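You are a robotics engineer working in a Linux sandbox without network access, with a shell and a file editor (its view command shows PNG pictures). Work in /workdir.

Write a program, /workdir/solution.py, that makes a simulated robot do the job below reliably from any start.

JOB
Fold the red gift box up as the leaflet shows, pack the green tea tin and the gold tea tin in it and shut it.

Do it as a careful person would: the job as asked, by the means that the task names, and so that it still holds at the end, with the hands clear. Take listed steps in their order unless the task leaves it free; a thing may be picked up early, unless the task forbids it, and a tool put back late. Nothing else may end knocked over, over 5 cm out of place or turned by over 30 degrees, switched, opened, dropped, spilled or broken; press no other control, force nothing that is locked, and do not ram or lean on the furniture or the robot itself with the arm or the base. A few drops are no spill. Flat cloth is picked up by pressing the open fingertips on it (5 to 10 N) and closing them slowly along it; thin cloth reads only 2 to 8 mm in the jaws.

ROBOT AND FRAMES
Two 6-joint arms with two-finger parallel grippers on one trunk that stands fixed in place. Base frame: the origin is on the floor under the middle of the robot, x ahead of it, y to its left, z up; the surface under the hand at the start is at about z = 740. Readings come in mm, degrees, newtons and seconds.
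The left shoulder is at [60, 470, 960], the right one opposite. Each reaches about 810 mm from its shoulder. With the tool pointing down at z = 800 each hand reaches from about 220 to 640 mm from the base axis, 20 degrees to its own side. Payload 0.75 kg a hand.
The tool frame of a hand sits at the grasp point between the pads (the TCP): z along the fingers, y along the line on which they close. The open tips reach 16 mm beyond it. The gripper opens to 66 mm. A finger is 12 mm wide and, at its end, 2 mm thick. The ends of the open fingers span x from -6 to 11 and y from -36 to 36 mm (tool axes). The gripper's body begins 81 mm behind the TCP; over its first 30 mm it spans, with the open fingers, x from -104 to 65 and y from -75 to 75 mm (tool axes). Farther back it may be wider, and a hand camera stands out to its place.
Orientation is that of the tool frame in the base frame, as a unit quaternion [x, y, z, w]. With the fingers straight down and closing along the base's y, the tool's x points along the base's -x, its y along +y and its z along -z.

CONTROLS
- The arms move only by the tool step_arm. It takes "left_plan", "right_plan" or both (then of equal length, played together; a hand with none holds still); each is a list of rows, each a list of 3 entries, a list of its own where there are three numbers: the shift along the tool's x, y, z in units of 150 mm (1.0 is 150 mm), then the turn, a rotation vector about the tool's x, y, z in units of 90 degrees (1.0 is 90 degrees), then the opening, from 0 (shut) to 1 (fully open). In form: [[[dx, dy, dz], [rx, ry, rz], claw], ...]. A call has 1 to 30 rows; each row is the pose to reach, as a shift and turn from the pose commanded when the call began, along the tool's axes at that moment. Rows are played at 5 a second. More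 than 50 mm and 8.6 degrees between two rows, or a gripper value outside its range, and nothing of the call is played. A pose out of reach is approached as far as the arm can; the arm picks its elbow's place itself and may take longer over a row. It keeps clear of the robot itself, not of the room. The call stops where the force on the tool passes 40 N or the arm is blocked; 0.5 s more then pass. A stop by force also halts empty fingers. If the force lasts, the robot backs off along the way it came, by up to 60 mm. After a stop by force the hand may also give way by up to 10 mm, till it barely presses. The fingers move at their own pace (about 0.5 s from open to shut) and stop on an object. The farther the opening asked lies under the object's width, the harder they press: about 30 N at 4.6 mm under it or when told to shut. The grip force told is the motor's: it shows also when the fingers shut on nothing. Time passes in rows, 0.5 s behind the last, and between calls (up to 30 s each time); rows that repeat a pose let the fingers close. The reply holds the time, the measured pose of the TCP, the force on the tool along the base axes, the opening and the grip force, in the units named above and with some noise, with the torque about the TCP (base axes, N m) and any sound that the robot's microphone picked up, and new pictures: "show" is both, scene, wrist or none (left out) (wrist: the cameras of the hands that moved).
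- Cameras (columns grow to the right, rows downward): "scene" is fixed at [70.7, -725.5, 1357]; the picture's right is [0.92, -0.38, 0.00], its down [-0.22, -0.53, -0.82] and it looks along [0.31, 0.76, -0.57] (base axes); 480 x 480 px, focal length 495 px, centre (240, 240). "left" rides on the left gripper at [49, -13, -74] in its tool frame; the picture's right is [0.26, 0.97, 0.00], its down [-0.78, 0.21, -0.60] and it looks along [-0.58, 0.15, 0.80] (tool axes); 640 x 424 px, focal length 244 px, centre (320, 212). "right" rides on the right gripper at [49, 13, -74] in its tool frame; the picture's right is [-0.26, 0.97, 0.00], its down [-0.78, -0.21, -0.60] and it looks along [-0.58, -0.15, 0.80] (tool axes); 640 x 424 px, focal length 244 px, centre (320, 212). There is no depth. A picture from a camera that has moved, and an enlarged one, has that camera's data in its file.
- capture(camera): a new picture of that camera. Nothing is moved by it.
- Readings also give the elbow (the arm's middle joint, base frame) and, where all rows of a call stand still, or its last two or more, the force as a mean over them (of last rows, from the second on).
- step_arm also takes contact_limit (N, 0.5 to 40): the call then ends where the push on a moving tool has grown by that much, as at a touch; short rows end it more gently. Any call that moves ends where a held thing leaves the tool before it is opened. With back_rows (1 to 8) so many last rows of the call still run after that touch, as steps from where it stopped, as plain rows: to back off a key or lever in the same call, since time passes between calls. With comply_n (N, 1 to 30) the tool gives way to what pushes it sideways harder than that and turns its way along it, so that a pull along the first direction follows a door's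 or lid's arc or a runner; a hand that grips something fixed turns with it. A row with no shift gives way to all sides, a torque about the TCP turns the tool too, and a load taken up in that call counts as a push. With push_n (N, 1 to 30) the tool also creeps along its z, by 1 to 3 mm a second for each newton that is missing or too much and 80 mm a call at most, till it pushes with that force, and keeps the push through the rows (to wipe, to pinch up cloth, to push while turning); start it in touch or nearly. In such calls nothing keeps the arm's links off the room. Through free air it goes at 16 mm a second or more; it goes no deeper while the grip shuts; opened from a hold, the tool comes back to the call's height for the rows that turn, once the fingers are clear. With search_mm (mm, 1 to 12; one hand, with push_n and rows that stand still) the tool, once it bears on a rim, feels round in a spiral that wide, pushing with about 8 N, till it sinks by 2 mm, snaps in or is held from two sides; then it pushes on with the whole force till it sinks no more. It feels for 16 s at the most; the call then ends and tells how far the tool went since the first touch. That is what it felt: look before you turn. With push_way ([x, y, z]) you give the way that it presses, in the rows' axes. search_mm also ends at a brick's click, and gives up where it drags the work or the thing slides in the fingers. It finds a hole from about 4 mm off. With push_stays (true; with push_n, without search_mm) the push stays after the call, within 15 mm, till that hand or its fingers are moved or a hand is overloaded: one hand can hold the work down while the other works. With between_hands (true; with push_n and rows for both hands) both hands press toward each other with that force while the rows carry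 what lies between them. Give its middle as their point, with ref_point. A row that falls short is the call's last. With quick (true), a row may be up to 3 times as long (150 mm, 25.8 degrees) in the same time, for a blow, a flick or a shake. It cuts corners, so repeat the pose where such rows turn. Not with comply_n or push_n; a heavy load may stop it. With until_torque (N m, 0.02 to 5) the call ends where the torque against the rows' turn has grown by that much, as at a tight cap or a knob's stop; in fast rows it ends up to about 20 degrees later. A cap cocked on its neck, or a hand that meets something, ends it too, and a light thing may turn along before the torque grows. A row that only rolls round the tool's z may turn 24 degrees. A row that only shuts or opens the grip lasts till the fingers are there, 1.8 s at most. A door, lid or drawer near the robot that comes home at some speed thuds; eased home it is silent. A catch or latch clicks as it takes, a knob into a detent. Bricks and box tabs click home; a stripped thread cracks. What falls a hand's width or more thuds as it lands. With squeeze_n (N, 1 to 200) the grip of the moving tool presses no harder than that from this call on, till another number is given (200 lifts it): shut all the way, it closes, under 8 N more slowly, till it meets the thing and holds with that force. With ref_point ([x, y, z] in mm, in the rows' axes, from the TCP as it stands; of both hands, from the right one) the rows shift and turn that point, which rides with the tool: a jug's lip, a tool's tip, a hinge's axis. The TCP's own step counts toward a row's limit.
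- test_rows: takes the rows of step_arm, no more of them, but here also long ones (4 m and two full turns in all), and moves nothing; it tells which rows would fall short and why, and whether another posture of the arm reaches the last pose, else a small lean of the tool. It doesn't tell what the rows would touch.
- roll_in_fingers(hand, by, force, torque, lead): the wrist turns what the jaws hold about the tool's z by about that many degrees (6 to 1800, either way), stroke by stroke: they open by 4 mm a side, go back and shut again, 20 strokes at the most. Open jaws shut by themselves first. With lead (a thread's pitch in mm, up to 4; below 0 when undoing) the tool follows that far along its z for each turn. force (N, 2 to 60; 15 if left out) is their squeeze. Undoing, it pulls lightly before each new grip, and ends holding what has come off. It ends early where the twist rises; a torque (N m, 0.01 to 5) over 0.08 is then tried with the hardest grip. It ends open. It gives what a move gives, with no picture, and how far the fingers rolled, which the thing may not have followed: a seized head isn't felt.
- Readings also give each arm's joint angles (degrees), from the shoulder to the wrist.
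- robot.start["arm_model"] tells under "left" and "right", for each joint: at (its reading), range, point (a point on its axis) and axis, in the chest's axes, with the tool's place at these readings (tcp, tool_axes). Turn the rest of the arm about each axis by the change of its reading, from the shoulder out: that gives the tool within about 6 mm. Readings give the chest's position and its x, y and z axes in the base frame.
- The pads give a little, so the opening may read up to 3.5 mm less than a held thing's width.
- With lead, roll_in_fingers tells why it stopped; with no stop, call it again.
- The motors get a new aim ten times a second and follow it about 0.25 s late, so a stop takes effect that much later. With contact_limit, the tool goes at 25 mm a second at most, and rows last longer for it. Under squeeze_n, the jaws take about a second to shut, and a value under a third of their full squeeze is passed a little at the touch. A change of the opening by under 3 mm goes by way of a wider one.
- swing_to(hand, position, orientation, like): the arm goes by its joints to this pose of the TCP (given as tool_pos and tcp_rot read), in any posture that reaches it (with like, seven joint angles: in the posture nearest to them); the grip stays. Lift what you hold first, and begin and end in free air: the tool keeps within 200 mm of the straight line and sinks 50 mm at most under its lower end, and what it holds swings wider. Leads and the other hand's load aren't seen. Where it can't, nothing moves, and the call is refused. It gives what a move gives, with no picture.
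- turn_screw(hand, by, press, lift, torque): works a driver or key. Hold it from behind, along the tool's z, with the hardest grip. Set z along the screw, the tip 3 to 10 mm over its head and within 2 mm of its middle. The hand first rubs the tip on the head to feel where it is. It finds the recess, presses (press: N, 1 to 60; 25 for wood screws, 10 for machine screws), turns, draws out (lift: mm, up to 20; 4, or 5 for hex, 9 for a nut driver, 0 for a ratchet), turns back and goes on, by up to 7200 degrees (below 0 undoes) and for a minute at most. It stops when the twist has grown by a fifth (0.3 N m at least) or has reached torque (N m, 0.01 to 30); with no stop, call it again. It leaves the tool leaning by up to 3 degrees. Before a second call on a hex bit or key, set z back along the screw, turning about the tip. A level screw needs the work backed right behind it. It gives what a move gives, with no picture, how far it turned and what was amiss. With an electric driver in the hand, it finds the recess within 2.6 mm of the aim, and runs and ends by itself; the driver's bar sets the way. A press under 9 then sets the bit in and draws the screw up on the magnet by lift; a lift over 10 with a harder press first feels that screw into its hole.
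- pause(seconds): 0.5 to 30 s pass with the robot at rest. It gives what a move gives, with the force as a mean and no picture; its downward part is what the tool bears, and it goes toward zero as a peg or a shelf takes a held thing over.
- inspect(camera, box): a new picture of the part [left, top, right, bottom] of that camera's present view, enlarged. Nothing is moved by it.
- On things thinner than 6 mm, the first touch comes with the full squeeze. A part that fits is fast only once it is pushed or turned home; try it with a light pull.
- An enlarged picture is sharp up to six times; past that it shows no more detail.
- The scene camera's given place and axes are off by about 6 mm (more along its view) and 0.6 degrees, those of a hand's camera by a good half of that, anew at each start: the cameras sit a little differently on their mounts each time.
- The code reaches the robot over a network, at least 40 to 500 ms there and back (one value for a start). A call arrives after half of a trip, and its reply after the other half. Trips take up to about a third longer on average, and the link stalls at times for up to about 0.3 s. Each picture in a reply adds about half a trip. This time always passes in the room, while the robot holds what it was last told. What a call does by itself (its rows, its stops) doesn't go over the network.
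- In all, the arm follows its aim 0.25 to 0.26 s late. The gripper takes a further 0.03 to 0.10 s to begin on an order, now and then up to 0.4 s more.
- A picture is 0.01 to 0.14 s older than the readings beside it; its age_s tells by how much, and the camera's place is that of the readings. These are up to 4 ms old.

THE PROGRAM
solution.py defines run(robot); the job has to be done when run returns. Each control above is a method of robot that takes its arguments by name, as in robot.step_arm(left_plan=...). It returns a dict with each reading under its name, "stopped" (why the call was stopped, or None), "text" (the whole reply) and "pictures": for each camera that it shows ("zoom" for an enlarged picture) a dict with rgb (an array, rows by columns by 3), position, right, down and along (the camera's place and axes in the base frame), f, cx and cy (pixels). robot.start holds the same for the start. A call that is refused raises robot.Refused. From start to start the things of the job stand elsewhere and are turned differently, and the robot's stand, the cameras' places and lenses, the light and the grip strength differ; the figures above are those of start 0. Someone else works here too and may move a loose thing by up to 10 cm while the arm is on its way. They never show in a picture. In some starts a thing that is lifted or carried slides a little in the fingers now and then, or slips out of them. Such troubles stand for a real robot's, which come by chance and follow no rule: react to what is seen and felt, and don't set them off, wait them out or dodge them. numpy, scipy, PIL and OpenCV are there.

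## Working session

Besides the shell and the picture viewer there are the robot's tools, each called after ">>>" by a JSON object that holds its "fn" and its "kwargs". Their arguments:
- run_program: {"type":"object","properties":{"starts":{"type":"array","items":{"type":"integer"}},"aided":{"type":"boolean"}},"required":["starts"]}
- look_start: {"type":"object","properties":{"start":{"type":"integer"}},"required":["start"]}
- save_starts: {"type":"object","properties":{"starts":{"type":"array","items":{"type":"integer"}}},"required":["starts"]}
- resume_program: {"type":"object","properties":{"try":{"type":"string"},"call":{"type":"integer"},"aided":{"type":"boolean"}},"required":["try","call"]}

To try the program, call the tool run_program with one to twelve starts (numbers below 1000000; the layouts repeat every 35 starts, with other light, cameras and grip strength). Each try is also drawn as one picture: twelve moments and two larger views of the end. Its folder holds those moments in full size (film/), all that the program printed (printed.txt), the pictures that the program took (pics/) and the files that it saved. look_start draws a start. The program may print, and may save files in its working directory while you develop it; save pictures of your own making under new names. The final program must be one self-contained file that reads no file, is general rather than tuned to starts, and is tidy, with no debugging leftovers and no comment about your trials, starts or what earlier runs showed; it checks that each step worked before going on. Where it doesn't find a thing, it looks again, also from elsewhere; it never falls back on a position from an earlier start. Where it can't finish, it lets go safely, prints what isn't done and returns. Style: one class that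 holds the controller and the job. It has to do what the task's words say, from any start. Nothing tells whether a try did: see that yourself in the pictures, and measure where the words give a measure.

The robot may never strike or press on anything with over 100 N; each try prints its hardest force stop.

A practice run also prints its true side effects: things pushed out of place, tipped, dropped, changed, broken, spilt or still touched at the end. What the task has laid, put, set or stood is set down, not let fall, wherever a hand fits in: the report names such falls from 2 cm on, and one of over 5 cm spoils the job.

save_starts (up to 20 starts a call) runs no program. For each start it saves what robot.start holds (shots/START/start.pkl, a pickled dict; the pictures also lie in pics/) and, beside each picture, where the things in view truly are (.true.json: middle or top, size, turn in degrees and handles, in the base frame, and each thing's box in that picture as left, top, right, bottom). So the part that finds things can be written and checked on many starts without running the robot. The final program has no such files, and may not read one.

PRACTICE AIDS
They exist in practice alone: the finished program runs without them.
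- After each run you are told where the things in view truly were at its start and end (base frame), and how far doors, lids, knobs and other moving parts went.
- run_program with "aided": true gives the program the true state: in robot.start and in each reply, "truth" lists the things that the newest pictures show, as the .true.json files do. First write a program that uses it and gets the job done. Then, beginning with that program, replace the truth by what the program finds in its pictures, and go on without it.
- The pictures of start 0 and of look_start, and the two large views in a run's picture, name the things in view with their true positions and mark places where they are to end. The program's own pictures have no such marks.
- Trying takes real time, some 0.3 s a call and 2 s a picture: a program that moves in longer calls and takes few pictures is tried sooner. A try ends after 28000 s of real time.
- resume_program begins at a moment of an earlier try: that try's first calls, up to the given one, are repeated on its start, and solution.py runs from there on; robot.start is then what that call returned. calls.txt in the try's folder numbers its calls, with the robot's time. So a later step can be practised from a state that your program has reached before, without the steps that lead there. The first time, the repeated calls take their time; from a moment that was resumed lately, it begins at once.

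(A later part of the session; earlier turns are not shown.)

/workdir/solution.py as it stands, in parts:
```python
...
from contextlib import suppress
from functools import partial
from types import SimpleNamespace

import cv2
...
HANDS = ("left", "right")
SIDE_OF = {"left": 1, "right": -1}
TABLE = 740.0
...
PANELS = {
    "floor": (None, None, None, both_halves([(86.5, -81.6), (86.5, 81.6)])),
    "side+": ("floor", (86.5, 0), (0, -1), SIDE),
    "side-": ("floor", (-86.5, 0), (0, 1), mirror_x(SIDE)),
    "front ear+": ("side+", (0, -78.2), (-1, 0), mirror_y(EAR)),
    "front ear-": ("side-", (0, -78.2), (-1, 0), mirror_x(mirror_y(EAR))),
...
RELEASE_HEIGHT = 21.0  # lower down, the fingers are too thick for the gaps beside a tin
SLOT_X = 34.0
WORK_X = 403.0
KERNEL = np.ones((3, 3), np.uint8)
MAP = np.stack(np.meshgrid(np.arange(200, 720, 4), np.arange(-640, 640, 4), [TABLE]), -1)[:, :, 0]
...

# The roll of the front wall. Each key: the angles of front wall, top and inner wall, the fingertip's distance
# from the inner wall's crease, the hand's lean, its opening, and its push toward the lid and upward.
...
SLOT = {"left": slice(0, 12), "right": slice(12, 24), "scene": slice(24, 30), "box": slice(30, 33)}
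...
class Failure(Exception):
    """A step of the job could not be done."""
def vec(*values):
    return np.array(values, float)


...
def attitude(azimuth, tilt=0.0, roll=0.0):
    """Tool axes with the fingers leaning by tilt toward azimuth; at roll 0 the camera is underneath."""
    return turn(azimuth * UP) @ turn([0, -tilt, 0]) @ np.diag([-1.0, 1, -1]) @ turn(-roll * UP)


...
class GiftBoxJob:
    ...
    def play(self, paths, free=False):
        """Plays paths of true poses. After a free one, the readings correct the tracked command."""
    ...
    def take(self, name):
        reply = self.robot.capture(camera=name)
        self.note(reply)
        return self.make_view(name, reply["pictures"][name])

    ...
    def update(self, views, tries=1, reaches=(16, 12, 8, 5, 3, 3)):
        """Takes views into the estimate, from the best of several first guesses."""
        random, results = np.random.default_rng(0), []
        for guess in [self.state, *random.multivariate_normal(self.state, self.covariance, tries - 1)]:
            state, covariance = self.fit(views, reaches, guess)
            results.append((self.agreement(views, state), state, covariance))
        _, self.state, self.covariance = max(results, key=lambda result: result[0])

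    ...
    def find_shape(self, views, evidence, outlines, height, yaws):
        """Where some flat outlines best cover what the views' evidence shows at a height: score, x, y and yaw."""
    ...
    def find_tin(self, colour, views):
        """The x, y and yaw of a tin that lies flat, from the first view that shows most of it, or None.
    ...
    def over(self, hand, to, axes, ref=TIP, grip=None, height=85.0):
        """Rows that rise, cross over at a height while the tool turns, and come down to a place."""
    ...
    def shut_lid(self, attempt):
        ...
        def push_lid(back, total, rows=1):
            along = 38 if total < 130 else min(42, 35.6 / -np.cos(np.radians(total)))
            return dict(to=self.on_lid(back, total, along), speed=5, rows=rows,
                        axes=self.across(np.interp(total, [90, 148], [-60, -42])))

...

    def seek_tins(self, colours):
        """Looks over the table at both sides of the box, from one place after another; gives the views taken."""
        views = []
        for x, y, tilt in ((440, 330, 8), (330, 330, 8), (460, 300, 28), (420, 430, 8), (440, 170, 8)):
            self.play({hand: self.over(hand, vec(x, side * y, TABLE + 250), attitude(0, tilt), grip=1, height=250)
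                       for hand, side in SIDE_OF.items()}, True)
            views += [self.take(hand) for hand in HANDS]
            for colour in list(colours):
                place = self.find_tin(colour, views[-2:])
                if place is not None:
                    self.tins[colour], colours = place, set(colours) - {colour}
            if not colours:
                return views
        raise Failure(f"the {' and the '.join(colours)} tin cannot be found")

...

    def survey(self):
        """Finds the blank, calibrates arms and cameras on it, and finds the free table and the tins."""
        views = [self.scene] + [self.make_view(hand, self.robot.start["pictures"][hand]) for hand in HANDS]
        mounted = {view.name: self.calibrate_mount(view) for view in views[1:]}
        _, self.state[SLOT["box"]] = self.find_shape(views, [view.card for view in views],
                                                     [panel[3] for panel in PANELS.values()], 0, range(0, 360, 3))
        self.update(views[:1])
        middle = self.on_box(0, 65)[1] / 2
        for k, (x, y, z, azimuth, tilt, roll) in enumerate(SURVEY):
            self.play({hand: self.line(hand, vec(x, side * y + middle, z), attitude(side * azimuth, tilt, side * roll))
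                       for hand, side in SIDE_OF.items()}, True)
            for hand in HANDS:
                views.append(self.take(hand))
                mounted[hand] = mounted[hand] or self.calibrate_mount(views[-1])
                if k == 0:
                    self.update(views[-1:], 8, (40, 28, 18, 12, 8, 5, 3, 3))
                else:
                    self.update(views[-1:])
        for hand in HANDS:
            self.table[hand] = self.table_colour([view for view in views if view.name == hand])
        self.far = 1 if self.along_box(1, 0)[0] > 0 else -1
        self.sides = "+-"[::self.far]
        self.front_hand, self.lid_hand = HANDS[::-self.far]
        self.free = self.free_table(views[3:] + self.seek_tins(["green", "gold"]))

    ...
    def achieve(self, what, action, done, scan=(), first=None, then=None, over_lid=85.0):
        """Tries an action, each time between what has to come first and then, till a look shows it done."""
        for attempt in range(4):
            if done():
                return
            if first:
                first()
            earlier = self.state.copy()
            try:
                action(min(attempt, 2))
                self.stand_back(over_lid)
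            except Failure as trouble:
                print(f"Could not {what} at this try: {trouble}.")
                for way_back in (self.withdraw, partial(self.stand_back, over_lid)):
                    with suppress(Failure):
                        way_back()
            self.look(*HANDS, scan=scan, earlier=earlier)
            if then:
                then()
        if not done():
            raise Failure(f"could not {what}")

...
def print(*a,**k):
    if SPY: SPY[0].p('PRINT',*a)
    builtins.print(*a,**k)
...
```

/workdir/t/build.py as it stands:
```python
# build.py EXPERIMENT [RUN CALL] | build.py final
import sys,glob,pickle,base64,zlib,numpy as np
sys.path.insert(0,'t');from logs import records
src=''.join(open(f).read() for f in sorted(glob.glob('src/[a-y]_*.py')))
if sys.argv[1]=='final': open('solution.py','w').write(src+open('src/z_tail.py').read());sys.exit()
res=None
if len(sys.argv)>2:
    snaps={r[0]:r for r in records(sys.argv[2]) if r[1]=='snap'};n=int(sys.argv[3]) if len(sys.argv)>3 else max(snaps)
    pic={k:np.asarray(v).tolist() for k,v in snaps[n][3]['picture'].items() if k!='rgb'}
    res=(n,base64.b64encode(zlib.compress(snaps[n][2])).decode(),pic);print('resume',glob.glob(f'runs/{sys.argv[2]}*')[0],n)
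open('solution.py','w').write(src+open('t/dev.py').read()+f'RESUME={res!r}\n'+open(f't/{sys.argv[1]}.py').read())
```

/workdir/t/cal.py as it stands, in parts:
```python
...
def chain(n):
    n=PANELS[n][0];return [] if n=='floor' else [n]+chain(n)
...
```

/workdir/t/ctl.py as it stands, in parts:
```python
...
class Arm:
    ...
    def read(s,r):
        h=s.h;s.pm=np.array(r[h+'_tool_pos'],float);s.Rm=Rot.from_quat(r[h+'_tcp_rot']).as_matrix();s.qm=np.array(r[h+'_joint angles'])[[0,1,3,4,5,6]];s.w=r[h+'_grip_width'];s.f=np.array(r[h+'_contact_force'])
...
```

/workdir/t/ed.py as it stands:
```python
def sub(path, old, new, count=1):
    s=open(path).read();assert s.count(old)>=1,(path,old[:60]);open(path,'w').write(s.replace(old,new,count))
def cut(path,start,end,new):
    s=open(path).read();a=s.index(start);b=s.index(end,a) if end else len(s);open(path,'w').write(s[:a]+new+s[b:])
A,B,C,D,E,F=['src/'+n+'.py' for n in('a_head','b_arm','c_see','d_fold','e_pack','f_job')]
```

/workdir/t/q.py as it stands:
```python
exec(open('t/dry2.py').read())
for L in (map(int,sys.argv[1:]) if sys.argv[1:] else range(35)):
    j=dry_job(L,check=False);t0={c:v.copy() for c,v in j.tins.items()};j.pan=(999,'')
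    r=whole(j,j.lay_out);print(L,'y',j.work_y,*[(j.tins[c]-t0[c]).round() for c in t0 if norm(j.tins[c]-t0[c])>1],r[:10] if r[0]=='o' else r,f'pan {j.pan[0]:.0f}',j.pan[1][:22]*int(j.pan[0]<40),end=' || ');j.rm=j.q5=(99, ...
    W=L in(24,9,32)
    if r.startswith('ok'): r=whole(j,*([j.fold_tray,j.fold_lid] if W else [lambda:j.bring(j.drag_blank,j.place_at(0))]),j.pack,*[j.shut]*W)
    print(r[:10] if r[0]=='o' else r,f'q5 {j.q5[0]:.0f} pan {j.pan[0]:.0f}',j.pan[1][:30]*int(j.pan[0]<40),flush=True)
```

```bash
cd /workdir && cat > t/p69.py <<'E'
exec(open('t/ed.py').read())
sub(A,"from functools import partial\n","from functools import partial\nfrom itertools import chain\n")
sub(A,"SLOT_X = 34.0\n","SLOT_X = 34.0\nBACKSTOP = 35.6  # how far in from the back wall one finger lies on the lid when the other touches that wall\n")
sub(A,"# The roll of the front wall.","""# Places from which the hands look over the table: x, y to the hand's own side, and the tilt.
LOOKOUTS = [(440, 330, 8), (330, 330, 8), (460, 300, 28), (420, 430, 8), (440, 170, 8)]

# The roll of the front wall.""")
sub(D,"min(42, 35.6 / -np.cos","min(42, BACKSTOP / -np.cos")
cut(E,"    def seek_tins(","                if place is not None:",'''    def seek_tins(self, colours):
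        """Looks round till these tins are found; gives the views taken."""
        views = []
        for latest in self.look_round():
            views += latest
            for colour in list(colours):
                place = self.find_tin(colour, latest)
''')
sub(F,"    def survey(self):",'''    def look_round(self):
        """Takes both hands to one lookout after another, and yields their views from each."""
        for x, y, tilt in LOOKOUTS:
            self.play({hand: self.over(hand, vec(x, side * y, TABLE + 250), attitude(0, tilt), grip=1, height=250)
                       for hand, side in SIDE_OF.items()}, True)
            yield [self.take(hand) for hand in HANDS]

    def find_blank(self, views):
        """The x, y and yaw of the flat blank; looks round if these views do not show it."""
        outlines = [panel[3] for panel in PANELS.values()]
        for latest in chain([[]], self.look_round()):
            views = views + latest
            share, place = self.find_shape(views, [view.card for view in views], outlines, 0, range(0, 360, 3))
            if share > 0.6:
                return place
        raise Failure("the blank cannot be found")

    def survey(self):''')
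cut(F,'        _, self.state[SLOT["box"]] = self.find_shape','        self.update(views[:1])','        self.state[SLOT["box"]] = self.find_blank(views)\n')
sub(F,'print(f"Could not {what} at this try: {trouble}.")','print(f"Trouble while trying to {what}: {trouble}.")')
sub(F,'''            except Failure as trouble:
                print(f"Giving up''','''            except Exception as trouble:
                print(f"Giving up''')
E
python3 t/p69.py && python3 t/build.py final && awk 'length>120' solution.py; python3 -c "import ast;ast.parse(open('solution.py').read())"; diff -r old/src_068 src | grep -c '^[<>]'; sed -n '/def seek_tins/,/def close_in/p' solution.py; grep -n "open(\|pickle\|truth" solution.py; (python3 -m pyflakes solution.py || true) 2>&1 | head; python3 t/q.py 9 3 | cut -c1-200
```

```text
41
    def seek_tins(self, colours):
        """Looks round till these tins are found; gives the views taken."""
        views = []
        for latest in self.look_round():
            views += latest
            for colour in list(colours):
                place = self.find_tin(colour, latest)
                if place is not None:
                    self.tins[colour], colours = place, set(colours) - {colour}
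            if not colours:
                return views
        raise Failure(f"the {' and the '.join(colours)} tin cannot be found")

    def close_in(self, colour, heights, lean=None, height=85.0):
python3.13: No module named pyflakes
9 y 0 [ 0.  0. 25.] ok room 19 pan 86  || ok room 7  q5 17 pan 47 
3 y 10 [ 0. 20.  0.] ok room 24 pan 110  || ok room 10 q5 23 pan 61 
```

```bash
cd /workdir && cat > t/unused.py <<'E'
import ast,re,collections
s=open('solution.py').read();T=ast.parse(s)
words=collections.Counter(re.findall(r'[A-Za-z_]\w*',s))
for n in ast.walk(T):
    if isinstance(n,(ast.FunctionDef,ast.ClassDef)):
        if words[n.name]<2: print('unused def',n.name)
    if isinstance(n,ast.FunctionDef):
        loads={x.id for x in ast.walk(n) if isinstance(x,ast.Name) and isinstance(x.ctx,ast.Load)}
        for x in ast.walk(n):
            if isinstance(x,ast.Name) and isinstance(x.ctx,ast.Store) and x.id not in loads and x.id!='_': print(n.name,'unused local',x.id)
        for a in n.args.args:
            if a.arg not in loads and a.arg!='self': print(n.name,'unused arg',a.arg)
for n in T.body:
    if isinstance(n,ast.Assign) and isinstance(n.targets[0],ast.Name) and words[n.targets[0].id]<2: print('unused const',n.targets[0].id)
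E
python3 t/unused.py
```

```text
unused def __init__
roll_front unused arg attempt
raise_back unused arg attempt
shut_lid unused arg attempt
pack_tin unused arg attempt
```

>>> {"fn": "run_program", "kwargs": {"starts": [143,145,146,148,149,150,151,152,164,167,170,174]}}

```text
start 143: the program ran to its end; ended at 942 s after 312 calls; force stops 0; side effects: none; picture: runs/069_start143/film.png
truly, at the start (base frame, mm): red gift box middle [358.0, 69.0, 741.0], turned 152.0 degrees; green tea tin middle [439.0, 320.0, 750.0], turned -32.0 degrees; red gift box inside top [357.0, 68.0, 743.0], turned 152.0 degrees; gold tea tin middle [420.0, -405.0, 750.0], turned -52.0 degrees; red gift box left lid wing middle [346.0, -168.0, 741.0], turned to 0.0 degrees (shut 90.0, open 0.0); red gift box left back ear middle [407.0, -79.0, 741.0], turned to 0.0 degrees (shut 90.0, open 0.0); red gift box lid middle [258.0, -116.0, 741.0], turned to -0.0 degrees (shut 90.0, open 0.0); red gift box back wall middle [307.0, -26.0, 741.0], turned to -0.0 degrees (shut 90.0, open 0.0); red gift box right side middle [259.0, 123.0, 741.0], turned to -0.0 degrees (shut 90.0, open 0.0); red gift box right front ear middle [310.0, 218.0, 741.0], turned to -0.0 degrees (shut 90.0, open 0.0); red gift box lid flap middle [211.0, -203.0, 741.0], turned to 0.0 degrees (shut 90.0, open 0.0); red gift box front wall middle [410.0, 165.0, 741.0], turned to -0.0 degrees (shut 90.0, open 0.0); red gift box right lid wing middle [166.0, -71.0, 741.0], turned to 0.0 degrees (shut 90.0, open 0.0); red gift box wall top middle [424.0, 191.0, 741.0], turned to -0.0 degrees (shut 90.0, open 0.0); red gift box left side middle [458.0, 16.0, 741.0], turned to -0.0 degrees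 (shut 90.0, open 0.0); red gift box right back ear middle [208.0, 28.0, 741.0], turned to 0.0 degrees (shut 90.0, open 0.0)
truly, at the end (base frame, mm): red gift box middle [406.0, 0.0, 741.0], turned 180.0 degrees; red gift box wall top middle [407.0, 79.0, 795.0], turned to 81.6 degrees (shut 90.0, open 0.0); red gift box front wall middle [407.0, 82.0, 768.0], turned to 89.5 degrees (shut 90.0, open 0.0); red gift box inner wall middle [407.0, 75.0, 769.0], turned to 97.6 degrees (shut 90.0, open 0.0); red gift box lid flap middle [407.0, 70.0, 766.0], turned to 85.1 degrees (shut 90.0, open 0.0); red gift box lid middle [406.0, -7.0, 791.0], turned to 94.7 degrees (shut 90.0, open 0.0); red gift box left lid wing middle [484.0, -5.0, 771.0], turned to 100.0 degrees (shut 90.0, open 0.0); red gift box left side middle [492.0, 0.0, 768.0], turned to 90.7 degrees (shut 90.0, open 0.0); red gift box right lid wing middle [327.0, -4.0, 771.0], turned to 99.2 degrees (shut 90.0, open 0.0); red gift box right side middle [319.0, 1.0, 768.0], turned to 89.8 degrees (shut 90.0, open 0.0); red gift box back wall middle [406.0, -82.0, 768.0], turned to 87.8 degrees (shut 90.0, open 0.0); red gift box right back ear middle [348.0, -78.0, 768.0], turned to 89.5 degrees (shut 90.0, open 0.0); dotted back panel middle [420.0, -570.0, 812.0], turned 0.0 degrees; gift box leaflet middle [688.0, -147.0, 873.0], turned -91.0 degrees
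truly, parts that move: red gift box left lid wing turns from 90 (shut) to 0 (open) degrees: 0 at the start, 0 to 172 on the way, 100 at the end; red gift box left back ear turns from 90 (shut) to 0 (open) degrees: 0 at the start, -56.9 to 160.5 on the way, 89.5 at the end; red gift box lid turns from 90 (shut) to 0 (open) degrees: -0 at the start, -0.2 to 94.7 on the way, 94.7 at the end; red gift box back wall turns from 90 (shut) to 0 (open) degrees: -0 at the start, -0.1 to 90.6 on the way, 87.8 at the end; red gift box right side turns from 90 (shut) to 0 (open) degrees: -0 at the start, -0 to 155 on the way, 89.8 at the end; red gift box right front ear turns from 90 (shut) to 0 (open) degrees: -0 at the start, -55.6 to 161.1 on the way, 89.6 at the end; red gift box lid flap turns from 90 (shut) to 0 (open) degrees: 0 at the start, 0 to 117.9 on the way, 85.1 at the end; red gift box front wall turns from 90 (shut) to 0 (open) degrees: -0 at the start, -0 to 90.5 on the way, 89.5 at the end
The box is folded, packed and shut.

start 145: the program ran to its end; ended at 740 s after 285 calls; force stops 0; side effects: none; picture: runs/069_start145/film.png
truly, at the start (base frame, mm): red gift box middle [419.0, -14.0, 741.0], turned 171.0 degrees; green tea tin middle [416.0, 340.0, 750.0], turned -79.0 degrees; red gift box inside top [419.0, -16.0, 743.0], turned 171.0 degrees; gold tea tin middle [440.0, -398.0, 750.0], turned -87.0 degrees; red gift box back wall middle [403.0, -121.0, 741.0], turned to -0.0 degrees (shut 90.0, open 0.0); red gift box lid middle [388.0, -223.0, 741.0], turned to 0.0 degrees (shut 90.0, open 0.0); red gift box right back ear middle [291.0, -104.0, 741.0], turned to 0.0 degrees (shut 90.0, open 0.0); red gift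 box right lid wing middle [286.0, -211.0, 741.0], turned to 0.0 degrees (shut 90.0, open 0.0); red gift box left back ear middle [515.0, -137.0, 741.0], turned to 0.0 degrees (shut 90.0, open 0.0); red gift box left lid wing middle [488.0, -242.0, 741.0], turned to 0.0 degrees (shut 90.0, open 0.0); red gift box right front ear middle [323.0, 109.0, 741.0], turned to -0.0 degrees (shut 90.0, open 0.0); red gift box lid flap middle [373.0, -320.0, 741.0], turned to 0.0 degrees (shut 90.0, open 0.0); red gift box right side middle [307.0, 3.0, 741.0], turned to -0.0 degrees (shut 90.0, open 0.0); red gift box left side middle [531.0, -31.0, 741.0], turned to -0.0 degrees (shut 90.0, open 0.0); red gift box front wall middle [435.0, 93.0, 741.0], turned to -0.0 degrees (shut 90.0, open 0.0); red gift box wall top middle [439.0, 123.0, 741.0], turned to -0.0 degrees (shut 90.0, open 0.0)
truly, at the end (base frame, mm): red gift box wall top middle [403.0, 85.0, 795.0], turned to 80.1 degrees (shut 90.0, open 0.0); red gift box front wall middle [403.0, 89.0, 768.0], turned to 89.6 degrees (shut 90.0, open 0.0); red gift box inner wall middle [403.0, 82.0, 770.0], turned to 99.1 degrees (shut 90.0, open 0.0); red gift box lid flap middle [403.0, 77.0, 766.0], turned to 85.1 degrees (shut 90.0, open 0.0); red gift box lid middle [405.0, 0.0, 791.0], turned to 94.7 degrees (shut 90.0, open 0.0); red gift box left lid wing middle [484.0, 4.0, 771.0], turned to 98.2 degrees (shut 90.0, open 0.0); red gift box left side middle [491.0, 9.0, 768.0], turned to 91.0 degrees (shut 90.0, open 0.0); red gift box right lid wing middle [326.0, 0.0, 771.0], turned to 97.9 degrees (shut 90.0, open 0.0); red gift box right side middle [319.0, 5.0, 768.0], turned to 90.2 degrees (shut 90.0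, open 0.0); red gift box back wall middle [407.0, -76.0, 768.0], turned to 87.8 degrees (shut 90.0, open 0.0); red gift box right back ear middle [350.0, -73.0, 768.0], turned to 89.5 degrees (shut 90.0, open 0.0); dotted back panel middle [470.0, -570.0, 812.0], turned 0.0 degrees; gift box leaflet middle [718.0, -127.0, 873.0], turned -93.0 degrees; orange ticket middle [415.0, -640.0, 766.0], turned -90.0 degrees; purple ticket middle [495.0, -640.0, 766.0], turned -90.0 degrees; upright middle [605.0, -645.0, 829.0], turned -90.0 degrees
truly, parts that move: red gift box back wall turns from 90 (shut) to 0 (open) degrees: -0 at the start, -0.7 to 90.5 on the way, 87.8 at the end; red gift box lid turns from 90 (shut) to 0 (open) degrees: 0 at the start, -0.2 to 94.7 on the way, 94.7 at the end; red gift box right back ear turns from 90 (shut) to 0 (open) degrees: 0 at the start, -59.4 to 162.3 on the way, 89.5 at the end; red gift box right lid wing turns from 90 (shut) to 0 (open) degrees: 0 at the start, 0 to 172 on the way, 97.9 at the end; red gift box left back ear turns from 90 (shut) to 0 (open) degrees: 0 at the start, -56.9 to 161.5 on the way, 89.5 at the end; red gift box left lid wing turns from 90 (shut) to 0 (open) degrees: 0 at the start, 0 to 172 on the way, 98.2 at the end; red gift box right front ear turns from 90 (shut) to 0 (open) degrees: -0 at the start, -54.6 to 158.8 on the way, 89.6 at the end; red gift box lid flap turns from 90 (shut) to 0 (open) degrees: 0 at the start, 0 to 117.3 on the way, 85.1 at the end
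The box is folded, packed and shut.

start 146: the program ran to its end; ended at 860 s after 320 calls; force stops 0; side effects: none; picture: runs/069_start146/film.png
truly, at the start (base frame, mm): red gift box middle [443.0, 105.0, 741.0], turned -168.0 degrees; green tea tin middle [554.0, 363.0, 750.0], turned -64.0 degrees; red gift box inside top [443.0, 104.0, 743.0], turned -168.0 degrees; gold tea tin middle [410.0, -311.0, 750.0], turned 96.0 degrees; red gift box right back ear middle [353.0, -23.0, 741.0], turned to 0.0 degrees (shut 90.0, open 0.0); red gift box right lid wing middle [385.0, -125.0, 741.0], turned to 0.0 degrees (shut 90.0, open 0.0); red gift box right side middle [332.0, 83.0, 741.0], turned to -0.0 degrees (shut 90.0, open 0.0); red gift box right front ear middle [310.0, 188.0, 741.0], turned to -0.0 degrees (shut 90.0, open 0.0); red gift box inner wall middle [409.0, 270.0, 741.0], turned to -0.0 degrees (shut 90.0, open 0.0); red gift box wall top middle [415.0, 241.0, 741.0], turned to -0.0 degrees (shut 90.0, open 0.0); red gift box front wall middle [421.0, 211.0, 741.0], turned to -0.0 degrees (shut 90.0, open 0.0); red gift box back wall middle [464.0, -1.0, 741.0], turned to -0.0 degrees (shut 90.0, open 0.0); red gift box lid middle [485.0, -102.0, 741.0], turned to 0.0 degrees (shut 90.0, open 0.0); red gift box left front ear middle [532.0, 233.0, 741.0], turned to -0.0 degrees (shut 90.0, open 0.0); red gift box lid flap middle [505.0, -198.0, 741.0], turned to 0.0 degrees (shut 90.0, open 0.0); red gift box left side middle [554.0, 128.0, 741.0], turned to -0.0 degrees (shut 90.0, open 0.0)
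truly, at the end (base frame, mm): red gift box middle [405.0, 5.0, 741.0], turned -179.0 degrees; red gift box wall top middle [404.0, 84.0, 795.0], turned to 81.2 degrees (shut 90.0, open 0.0); red gift box front wall middle [404.0, 87.0, 768.0], turned to 89.5 degrees (shut 90.0, open 0.0); red gift box inner wall middle [404.0, 80.0, 769.0], turned to 97.9 degrees (shut 90.0, open 0.0); red gift box lid flap middle [404.0, 76.0, 766.0], turned to 85.1 degrees (shut 90.0, open 0.0); red gift box lid middle [405.0, -2.0, 791.0], turned to 94.7 degrees (shut 90.0, open 0.0); red gift box left lid wing middle [483.0, 2.0, 771.0], turned to 99.1 degrees (shut 90.0, open 0.0); red gift box left side middle [491.0, 6.0, 768.0], turned to 91.1 degrees (shut 90.0, open 0.0); red gift box right lid wing middle [325.0, 0.0, 771.0], turned to 97.0 degrees (shut 90.0, open 0.0); red gift box right side middle [318.0, 5.0, 768.0], turned to 89.9 degrees (shut 90.0, open 0.0); red gift box back wall middle [405.0, -77.0, 768.0], turned to 87.8 degrees (shut 90.0, open 0.0); red gift box right back ear middle [348.0, -74.0, 768.0], turned to 89.5 degrees (shut 90.0, open 0.0); gift box leaflet middle [721.0, -105.0, 873.0], turned -94.0 degrees
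truly, parts that move: red gift box right back ear turns from 90 (shut) to 0 (open) degrees: 0 at the start, -58.5 to 163.3 on the way, 89.5 at the end; red gift box right lid wing turns from 90 (shut) to 0 (open) degrees: 0 at the start, 0 to 172 on the way, 97 at the end; red gift box right side turns from 90 (shut) to 0 (open) degrees: -0 at the start, -0 to 154.7 on the way, 89.9 at the end; red gift box right front ear turns from 90 (shut) to 0 (open) degrees: -0 at the start, -54.7 to 161.1 on the way, 89.6 at the end; red gift box inner wall turns from 90 (shut) to 0 (open) degrees: -0 at the start, -0 to 100.5 on the way, 97.9 at the end; red gift box wall top turns from 90 (shut) to 0 (open) degrees: -0 at the start, -0 to 98.5 on the way, 81.2 at the end; red gift box front wall turns from 90 (shut) to 0 (open) degrees: -0 at the start, -0 to 90.5 on the way, 89.5 at the end; red gift box back wall turns from 90 (shut) to 0 (open) degrees: -0 at the start, -0.5 to 90.5 on the way, 87.8 at the end
The box is folded, packed and shut.

start 148: the program ran to its end; ended at 848 s after 320 calls; force stops 0; side effects: none; picture: runs/069_start148/film.png
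truly, at the start (base frame, mm): red gift box middle [477.0, -16.0, 741.0], turned -161.0 degrees; green tea tin middle [624.0, 340.0, 750.0], turned -129.0 degrees; red gift box inside top [478.0, -18.0, 743.0], turned -161.0 degrees; gold tea tin middle [399.0, -350.0, 750.0], turned -166.0 degrees; red gift box right back ear middle [404.0, -154.0, 741.0], turned to 0.0 degrees (shut 90.0, open 0.0); red gift box right lid wing middle [448.0, -252.0, 741.0], turned to 0.0 degrees (shut 90.0, open 0.0); red gift box right front ear middle [336.0, 50.0, 741.0], turned to -0.0 degrees (shut 90.0, open 0.0); red gift box inner wall middle [424.0, 143.0, 741.0], turned to -0.0 degrees (shut 90.0, open 0.0); red gift box right side middle [370.0, -52.0, 741.0], turned to -0.0 degrees (shut 90.0, open 0.0); red gift box wall top middle [433.0, 115.0, 741.0], turned to -0.0 degrees (shut 90.0, open 0.0); red gift box front wall middle [442.0, 86.0, 741.0], turned to -0.0 degrees (shut 90.0, open 0.0); red gift box back wall middle [512.0, -119.0, 741.0], turned to -0.0 degrees (shut 90.0, open 0.0); red gift box lid middle [544.0, -216.0, 741.0], turned to 0.0 degrees (shut 90.0, open 0.0); red gift box left front ear middle [550.0, 122.0, 741.0], turned to -0.0 degrees (shut 90.0, open 0.0); red gift box lid flap middle [576.0, -310.0, 741.0], turned to 0.0 degrees (shut 90.0, open 0.0); red gift box left back ear middle [618.0, -82.0, 741.0], turned to 0.0 degrees (shut 90.0, open 0.0)
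truly, at the end (base frame, mm): red gift box middle [400.0, -3.0, 741.0], turned 178.0 degrees; red gift box wall top middle [403.0, 75.0, 795.0], turned to 81.8 degrees (shut 90.0, open 0.0); red gift box front wall middle [403.0, 79.0, 768.0], turned to 89.5 degrees (shut 90.0, open 0.0); red gift box inner wall middle [403.0, 71.0, 769.0], turned to 97.3 degrees (shut 90.0, open 0.0); red gift box lid flap middle [403.0, 67.0, 766.0], turned to 85.1 degrees (shut 90.0, open 0.0); red gift box lid middle [400.0, -10.0, 791.0], turned to 94.7 degrees (shut 90.0, open 0.0); red gift box right lid wing middle [321.0, -5.0, 771.0], turned to 98.2 degrees (shut 90.0, open 0.0); red gift box right side middle [314.0, 0.0, 768.0], turned to 89.9 degrees (shut 90.0, open 0.0); red gift box left side middle [486.0, -6.0, 768.0], turned to 90.9 degrees (shut 90.0, open 0.0); red gift box back wall middle [397.0, -86.0, 768.0], turned to 87.8 degrees (shut 90.0, open 0.0); dotted back panel middle [520.0, -520.0, 812.0], turned 0.0 degrees; front sign middle [385.0, -625.0, 764.0], turned -90.0 degrees; upright middle [655.0, -595.0, 829.0], turned -90.0 degrees; gift box leaflet middle [815.0, 63.0, 873.0], turned -93.0 degrees; upright middle [655.0, -655.0, 829.0], turned -90.0 degrees
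truly, parts that move: red gift box right back ear turns from 90 (shut) to 0 (open) degrees: 0 at the start, -59.4 to 162.4 on the way, 89.5 at the end; red gift box right lid wing turns from 90 (shut) to 0 (open) degrees: 0 at the start, 0 to 172 on the way, 98.2 at the end; red gift box right front ear turns from 90 (shut) to 0 (open) degrees: -0 at the start, -55.3 to 160.4 on the way, 89.6 at the end; red gift box inner wall turns from 90 (shut) to 0 (open) degrees: -0 at the start, -0 to 99.7 on the way, 97.3 at the end; red gift box right side turns from 90 (shut) to 0 (open) degrees: -0 at the start, -0 to 155 on the way, 89.9 at the end; red gift box wall top turns from 90 (shut) to 0 (open) degrees: -0 at the start, -0 to 97.5 on the way, 81.8 at the end; red gift box front wall turns from 90 (shut) to 0 (open) degrees: -0 at the start, -0 to 90.5 on the way, 89.5 at the end; red gift box back wall turns from 90 (shut) to 0 (open) degrees: -0 at the start, -0.2 to 90.5 on the way, 87.8 at the end
The box is folded, packed and shut.

start 149: the program ran to its end; ended at 799 s after 319 calls; force stops 0; side effects: none; picture: runs/069_start149/film.png
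truly, at the start (base frame, mm): red gift box middle [441.0, 14.0, 741.0], turned -6.0 degrees; green tea tin middle [540.0, 417.0, 750.0], turned -119.0 degrees; red gift box inside top [442.0, 15.0, 743.0], turned -6.0 degrees; gold tea tin middle [394.0, -279.0, 750.0], turned 65.0 degrees; red gift box left lid wing middle [360.0, 237.0, 741.0], turned to 0.0 degrees (shut 90.0, open 0.0); red gift box left back ear middle [339.0, 132.0, 741.0], turned to 0.0 degrees (shut 90.0, open 0.0); red gift box left front ear middle [319.0, -82.0, 741.0], turned to -0.0 degrees (shut 90.0, open 0.0); red gift box lid middle [462.0, 224.0, 741.0], turned to 0.0 degrees (shut 90.0, open 0.0); red gift box wall top middle [428.0, -124.0, 741.0], turned to -0.0 degrees (shut 90.0, open 0.0); red gift box inner wall middle [425.0, -153.0, 741.0], turned to -0.0 degrees (shut 90.0, open 0.0); red gift box front wall middle [431.0, -94.0, 741.0], turned to -0.0 degrees (shut 90.0, open 0.0); red gift box back wall middle [452.0, 121.0, 741.0], turned to -0.0 degrees (shut 90.0, open 0.0); red gift box lid flap middle [471.0, 322.0, 741.0], turned to 0.0 degrees (shut 90.0, open 0.0); red gift box left side middle [329.0, 25.0, 741.0], turned to -0.0 degrees (shut 90.0, open 0.0); red gift box right lid wing middle [564.0, 217.0, 741.0], turned to 0.0 degrees (shut 90.0, open 0.0); red gift box right front ear middle [544.0, -104.0, 741.0], turned to -0.0 degrees (shut 90.0, open 0.0)
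truly, at the end (base frame, mm): red gift box middle [413.0, -1.0, 741.0], turned -1.0 degrees; red gift box wall top middle [411.0, -80.0, 795.0], turned to 79.8 degrees (shut 90.0, open 0.0); red gift box front wall middle [411.0, -83.0, 768.0], turned to 89.6 degrees (shut 90.0, open 0.0); red gift box inner wall middle [411.0, -76.0, 770.0], turned to 99.3 degrees (shut 90.0, open 0.0); red gift box lid flap middle [411.0, -71.0, 766.0], turned to 85.1 degrees (shut 90.0, open 0.0); red gift box lid middle [413.0, 6.0, 791.0], turned to 94.7 degrees (shut 90.0, open 0.0); red gift box right lid wing middle [492.0, 2.0, 771.0], turned to 97.9 degrees (shut 90.0, open 0.0); red gift box right side middle [499.0, -3.0, 768.0], turned to 89.8 degrees (shut 90.0, open 0.0); red gift box left lid wing middle [333.0, 5.0, 771.0], turned to 97.6 degrees (shut 90.0, open 0.0); red gift box left side middle [327.0, 0.0, 768.0], turned to 91.1 degrees (shut 90.0, open 0.0); red gift box back wall middle [414.0, 81.0, 768.0], turned to 87.8 degrees (shut 90.0, open 0.0); dotted back panel middle [420.0, -470.0, 812.0], turned 0.0 degrees; gift box leaflet middle [693.0, 2.0, 873.0], turned -96.0 degrees
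truly, parts that move: red gift box left lid wing turns from 90 (shut) to 0 (open) degrees: 0 at the start, 0 to 172 on the way, 97.6 at the end; red gift box left back ear turns from 90 (shut) to 0 (open) degrees: 0 at the start, -55.6 to 161.6 on the way, 89.5 at the end; red gift box left front ear turns from 90 (shut) to 0 (open) degrees: -0 at the start, -53.2 to 164.3 on the way, 89.6 at the end; red gift box lid turns from 90 (shut) to 0 (open) degrees: 0 at the start, -0.2 to 94.7 on the way, 94.7 at the end; red gift box wall top turns from 90 (shut) to 0 (open) degrees: -0 at the start, -0 to 98.5 on the way, 79.8 at the end; red gift box inner wall turns from 90 (shut) to 0 (open) degrees: -0 at the start, -0 to 110 on the way, 99.3 at the end; red gift box front wall turns from 90 (shut) to 0 (open) degrees: -0 at the start, -0 to 90.5 on the way, 89.6 at the end; red gift box back wall turns from 90 (shut) to 0 (open) degrees: -0 at the start, -0.5 to 90.5 on the way, 87.8 at the end
The box is folded, packed and shut.

start 150: the program ran to its end; ended at 775 s after 294 calls; force stops 0; side effects: none; picture: runs/069_start150/film.png
truly, at the start (base frame, mm): red gift box middle [387.0, -73.0, 741.0], turned 154.0 degrees; green tea tin middle [485.0, 331.0, 750.0], turned -26.0 degrees; red gift box inside top [386.0, -75.0, 743.0], turned 154.0 degrees; gold tea tin middle [523.0, -404.0, 750.0], turned 131.0 degrees; red gift box left back ear middle [441.0, -219.0, 741.0], turned to 0.0 degrees (shut 90.0, open 0.0); red gift box right front ear middle [332.0, 73.0, 741.0], turned to -0.0 degrees (shut 90.0, open 0.0); red gift box left lid wing middle [385.0, -311.0, 741.0], turned to 0.0 degrees (shut 90.0, open 0.0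); red gift box back wall middle [339.0, -171.0, 741.0], turned to -0.0 degrees (shut 90.0, open 0.0); red gift box lid middle [294.0, -263.0, 741.0], turned to 0.0 degrees (shut 90.0, open 0.0); red gift box front wall middle [434.0, 24.0, 741.0], turned to -0.0 degrees (shut 90.0, open 0.0); red gift box wall top middle [447.0, 51.0, 741.0], turned to -0.0 degrees (shut 90.0, open 0.0); red gift box right side middle [285.0, -24.0, 741.0], turned to -0.0 degrees (shut 90.0, open 0.0); red gift box inner wall middle [460.0, 77.0, 741.0], turned to -0.0 degrees (shut 90.0, open 0.0); red gift box left side middle [488.0, -123.0, 741.0], turned to -0.0 degrees (shut 90.0, open 0.0); red gift box lid flap middle [251.0, -352.0, 741.0], turned to 0.0 degrees (shut 90.0, open 0.0); red gift box right lid wing middle [201.0, -221.0, 741.0], turned to 0.0 degrees (shut 90.0, open 0.0)
truly, at the end (base frame, mm): red gift box middle [401.0, 5.0, 741.0], turned -180.0 degrees; red gift box inside top [401.0, 4.0, 743.0], turned -180.0 degrees; red gift box wall top middle [401.0, 84.0, 795.0], turned to 82.0 degrees (shut 90.0, open 0.0); red gift box front wall middle [401.0, 87.0, 768.0], turned to 89.5 degrees (shut 90.0, open 0.0); red gift box inner wall middle [401.0, 80.0, 769.0], turned to 97.3 degrees (shut 90.0, open 0.0); red gift box lid flap middle [401.0, 76.0, 766.0], turned to 85.0 degrees (shut 90.0, open 0.0); red gift box right front ear middle [344.0, 84.0, 768.0], turned to 89.6 degrees (shut 90.0, open 0.0); red gift box lid middle [401.0, -2.0, 791.0], turned to 94.7 degrees (shut 90.0, open 0.0); red gift box right lid wing middle [322.0, 1.0, 771.0], turned to 98.7 degrees (shut 90.0, open 0.0); red gift box left lid wing middle [480.0, 1.0, 771.0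], turned to 98.0 degrees (shut 90.0, open 0.0); red gift box right side middle [315.0, 5.0, 768.0], turned to 89.7 degrees (shut 90.0, open 0.0); red gift box left side middle [487.0, 5.0, 768.0], turned to 90.8 degrees (shut 90.0, open 0.0); red gift box back wall middle [401.0, -77.0, 768.0], turned to 87.8 degrees (shut 90.0, open 0.0); dotted back panel middle [420.0, -570.0, 812.0], turned 0.0 degrees; gift box leaflet middle [697.0, 72.0, 873.0], turned -98.0 degrees; upright middle [555.0, -645.0, 829.0], turned -90.0 degrees
truly, parts that move: red gift box left back ear turns from 90 (shut) to 0 (open) degrees: 0 at the start, -57.8 to 161 on the way, 89.5 at the end; red gift box right front ear turns from 90 (shut) to 0 (open) degrees: -0 at the start, -55.4 to 161.1 on the way, 89.6 at the end; red gift box left lid wing turns from 90 (shut) to 0 (open) degrees: 0 at the start, 0 to 172 on the way, 98 at the end; red gift box back wall turns from 90 (shut) to 0 (open) degrees: -0 at the start, -0.6 to 90.5 on the way, 87.8 at the end; red gift box lid turns from 90 (shut) to 0 (open) degrees: 0 at the start, -0.2 to 94.7 on the way, 94.7 at the end; red gift box front wall turns from 90 (shut) to 0 (open) degrees: -0 at the start, -0.1 to 90.5 on the way, 89.5 at the end; red gift box wall top turns from 90 (shut) to 0 (open) degrees: -0 at the start, -0 to 97.8 on the way, 82 at the end; red gift box right side turns from 90 (shut) to 0 (open) degrees: -0 at the start, -0 to 154.9 on the way, 89.7 at the end
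The box is folded, packed and shut.

start 151: the program ran to its end; ended at 783 s after 304 calls; force stops 0; side effects: none; picture: runs/069_start151/film.png
truly, at the start (base frame, mm): red gift box middle [375.0, 49.0, 741.0], turned -149.0 degrees; green tea tin middle [373.0, 327.0, 750.0], turned 148.0 degrees; red gift box inside top [376.0, 47.0, 743.0], turned -149.0 degrees; gold tea tin middle [425.0, -402.0, 750.0], turned 140.0 degrees; red gift box right back ear middle [333.0, -102.0, 741.0], turned to 0.0 degrees (shut 90.0, open 0.0); red gift box front wall middle [319.0, 142.0, 741.0], turned to -0.0 degrees (shut 90.0, open 0.0); red gift box wall top middle [304.0, 167.0, 741.0], turned to -0.0 degrees (shut 90.0, open 0.0); red gift box inner wall middle [288.0, 192.0, 741.0], turned to -0.0 degrees (shut 90.0, open 0.0); red gift box right lid wing middle [397.0, -188.0, 741.0], turned to 0.0 degrees (shut 90.0, open 0.0); red gift box left front ear middle [416.0, 199.0, 741.0], turned to -0.0 degrees (shut 90.0, open 0.0); red gift box right front ear middle [222.0, 83.0, 741.0], turned to -0.0 degrees (shut 90.0, open 0.0); red gift box right side middle [278.0, -10.0, 741.0], turned to -0.0 degrees (shut 90.0, open 0.0); red gift box back wall middle [430.0, -44.0, 741.0], turned to -0.0 degrees (shut 90.0, open 0.0); red gift box left side middle [472.0, 107.0, 741.0], turned to -0.0 degrees (shut 90.0, open 0.0); red gift box lid middle [483.0, -133.0, 741.0], turned to 0.0 degrees (shut 90.0, open 0.0); red gift box lid flap middle [534.0, -217.0, 741.0], turned to 0.0 degrees (shut 90.0, open 0.0)
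truly, at the end (base frame, mm): red gift box wall top middle [407.0, 80.0, 795.0], turned to 81.8 degrees (shut 90.0, open 0.0); red gift box front wall middle [407.0, 83.0, 768.0], turned to 89.5 degrees (shut 90.0, open 0.0); red gift box inner wall middle [407.0, 76.0, 769.0], turned to 97.3 degrees (shut 90.0, open 0.0); red gift box lid flap middle [407.0, 71.0, 766.0], turned to 85.1 degrees (shut 90.0, open 0.0); red gift box lid middle [406.0, -6.0, 791.0], turned to 94.7 degrees (shut 90.0, open 0.0); red gift box right lid wing middle [327.0, -3.0, 771.0], turned to 97.9 degrees (shut 90.0, open 0.0); red gift box left lid wing middle [485.0, -4.0, 771.0], turned to 98.2 degrees (shut 90.0, open 0.0); red gift box right side middle [320.0, 2.0, 768.0], turned to 90.9 degrees (shut 90.0, open 0.0); red gift box left side middle [492.0, 0.0, 768.0], turned to 90.6 degrees (shut 90.0, open 0.0); red gift box back wall middle [405.0, -82.0, 768.0], turned to 87.8 degrees (shut 90.0, open 0.0); dotted back panel middle [420.0, -570.0, 812.0], turned 0.0 degrees; orange ticket middle [365.0, -640.0, 766.0], turned -90.0 degrees; purple ticket middle [445.0, -640.0, 766.0], turned -90.0 degrees; gift box leaflet middle [727.0, -102.0, 873.0], turned -88.0 degrees; upright middle [555.0, -645.0, 829.0], turned -90.0 degrees; front sign middle [285.0, -675.0, 764.0], turned -90.0 degrees
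truly, parts that move: red gift box right back ear turns from 90 (shut) to 0 (open) degrees: 0 at the start, -56.7 to 157.8 on the way, 89.5 at the end; red gift box front wall turns from 90 (shut) to 0 (open) degrees: -0 at the start, -0 to 90.5 on the way, 89.5 at the end; red gift box wall top turns from 90 (shut) to 0 (open) degrees: -0 at the start, -0 to 98.4 on the way, 81.8 at the end; red gift box inner wall turns from 90 (shut) to 0 (open) degrees: -0 at the start, -0 to 99.6 on the way, 97.3 at the end; red gift box right lid wing turns from 90 (shut) to 0 (open) degrees: 0 at the start, 0 to 172 on the way, 97.9 at the end; red gift box left front ear turns from 90 (shut) to 0 (open) degrees: -0 at the start, -52.9 to 161.3 on the way, 89.6 at the end; red gift box right front ear turns from 90 (shut) to 0 (open) degrees: -0 at the start, -53.6 to 160.6 on the way, 89.6 at the end; red gift box right side turns from 90 (shut) to 0 (open) degrees: -0 at the start, -0 to 154.2 on the way, 90.9 at the end
The box is folded, packed and shut.

start 152: the program ran to its end; ended at 765 s after 287 calls; force stops 0; side effects: none; picture: runs/069_start152/film.png
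truly, at the start (base frame, mm): red gift box middle [450.0, 48.0, 741.0], turned -175.0 degrees; green tea tin middle [485.0, 372.0, 750.0], turned -142.0 degrees; red gift box inside top [450.0, 46.0, 743.0], turned -175.0 degrees; gold tea tin middle [613.0, -256.0, 750.0], turned -20.0 degrees; red gift box inner wall middle [437.0, 215.0, 741.0], turned to -0.0 degrees (shut 90.0, open 0.0); red gift box wall top middle [439.0, 186.0, 741.0], turned to -0.0 degrees (shut 90.0, open 0.0); red gift box front wall middle [442.0, 156.0, 741.0], turned to -0.0 degrees (shut 90.0, open 0.0); green ticket middle [415.0, -660.0, 766.0], turned -90.0 degrees; front sign middle [335.0, -625.0, 764.0], turned -90.0 degrees; red gift box right front ear middle [329.0, 146.0, 741.0], turned to -0.0 degrees (shut 90.0, open 0.0); orange ticket middle [415.0, -590.0, 766.0], turned -90.0 degrees; red gift box left front ear middle [554.0, 164.0, 741.0], turned to -0.0 degrees (shut 90.0, open 0.0); pink ticket middle [495.0, -660.0, 766.0], turned -90.0 degrees; dotted back panel middle [470.0, -520.0, 812.0], turned 0.0 degrees; purple ticket middle [495.0, -590.0, 766.0], turned -90.0 degrees; red gift box right side middle [337.0, 39.0, 741.0], turned to -0.0 degrees (shut 90.0, open 0.0)
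truly, at the end (base frame, mm): red gift box middle [407.0, 2.0, 741.0], turned 180.0 degrees; red gift box wall top middle [407.0, 80.0, 795.0], turned to 80.7 degrees (shut 90.0, open 0.0); red gift box front wall middle [407.0, 84.0, 768.0], turned to 89.5 degrees (shut 90.0, open 0.0); red gift box inner wall middle [407.0, 77.0, 769.0], turned to 98.4 degrees (shut 90.0, open 0.0); red gift box lid flap middle [407.0, 72.0, 766.0], turned to 85.1 degrees (shut 90.0, open 0.0); red gift box lid middle [407.0, -5.0, 791.0], turned to 94.7 degrees (shut 90.0, open 0.0); red gift box right lid wing middle [327.0, -2.0, 771.0], turned to 97.4 degrees (shut 90.0, open 0.0); red gift box right side middle [320.0, 2.0, 768.0], turned to 90.3 degrees (shut 90.0, open 0.0); red gift box left side middle [493.0, 2.0, 768.0], turned to 90.7 degrees (shut 90.0, open 0.0); dotted back panel middle [470.0, -520.0, 812.0], turned 0.0 degrees; red gift box back wall middle [406.0, -81.0, 768.0], turned to 87.8 degrees (shut 90.0, open 0.0); red gift box right back ear middle [349.0, -76.0, 768.0], turned to 89.5 degrees (shut 90.0, open 0.0); orange ticket middle [415.0, -590.0, 766.0], turned -90.0 degrees; gift box leaflet middle [734.0, 125.0, 873.0], turned -95.0 degrees; purple ticket middle [495.0, -590.0, 766.0], turned -90.0 degrees; front sign middle [335.0, -625.0, 764.0], turned -90.0 degrees
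truly, parts that move: red gift box inner wall turns from 90 (shut) to 0 (open) degrees: -0 at the start, -0 to 100.4 on the way, 98.4 at the end; red gift box wall top turns from 90 (shut) to 0 (open) degrees: -0 at the start, -0 to 97.8 on the way, 80.7 at the end; red gift box front wall turns from 90 (shut) to 0 (open) degrees: -0 at the start, -0 to 90.5 on the way, 89.5 at the end; red gift box right front ear turns from 90 (shut) to 0 (open) degrees: -0 at the start, -54.1 to 160.3 on the way, 89.6 at the end; red gift box left front ear turns from 90 (shut) to 0 (open) degrees: -0 at the start, -51.9 to 161.4 on the way, 89.6 at the end; red gift box right side turns from 90 (shut) to 0 (open) degrees: -0 at the start, -0 to 154.4 on the way, 90.3 at the end; red gift box right lid wing turns from 90 (shut) to 0 (open) degrees: 0 at the start, 0 to 172 on the way, 97.4 at the end; red gift box right back ear turns from 90 (shut) to 0 (open) degrees: 0 at the start, -57.3 to 161 on the way, 89.5 at the end
The box is folded, packed and shut.

start 164: the program ran to its end; ended at 3 s after 1 calls; force stops 0; side effects: none; picture: runs/069_start164/film.png
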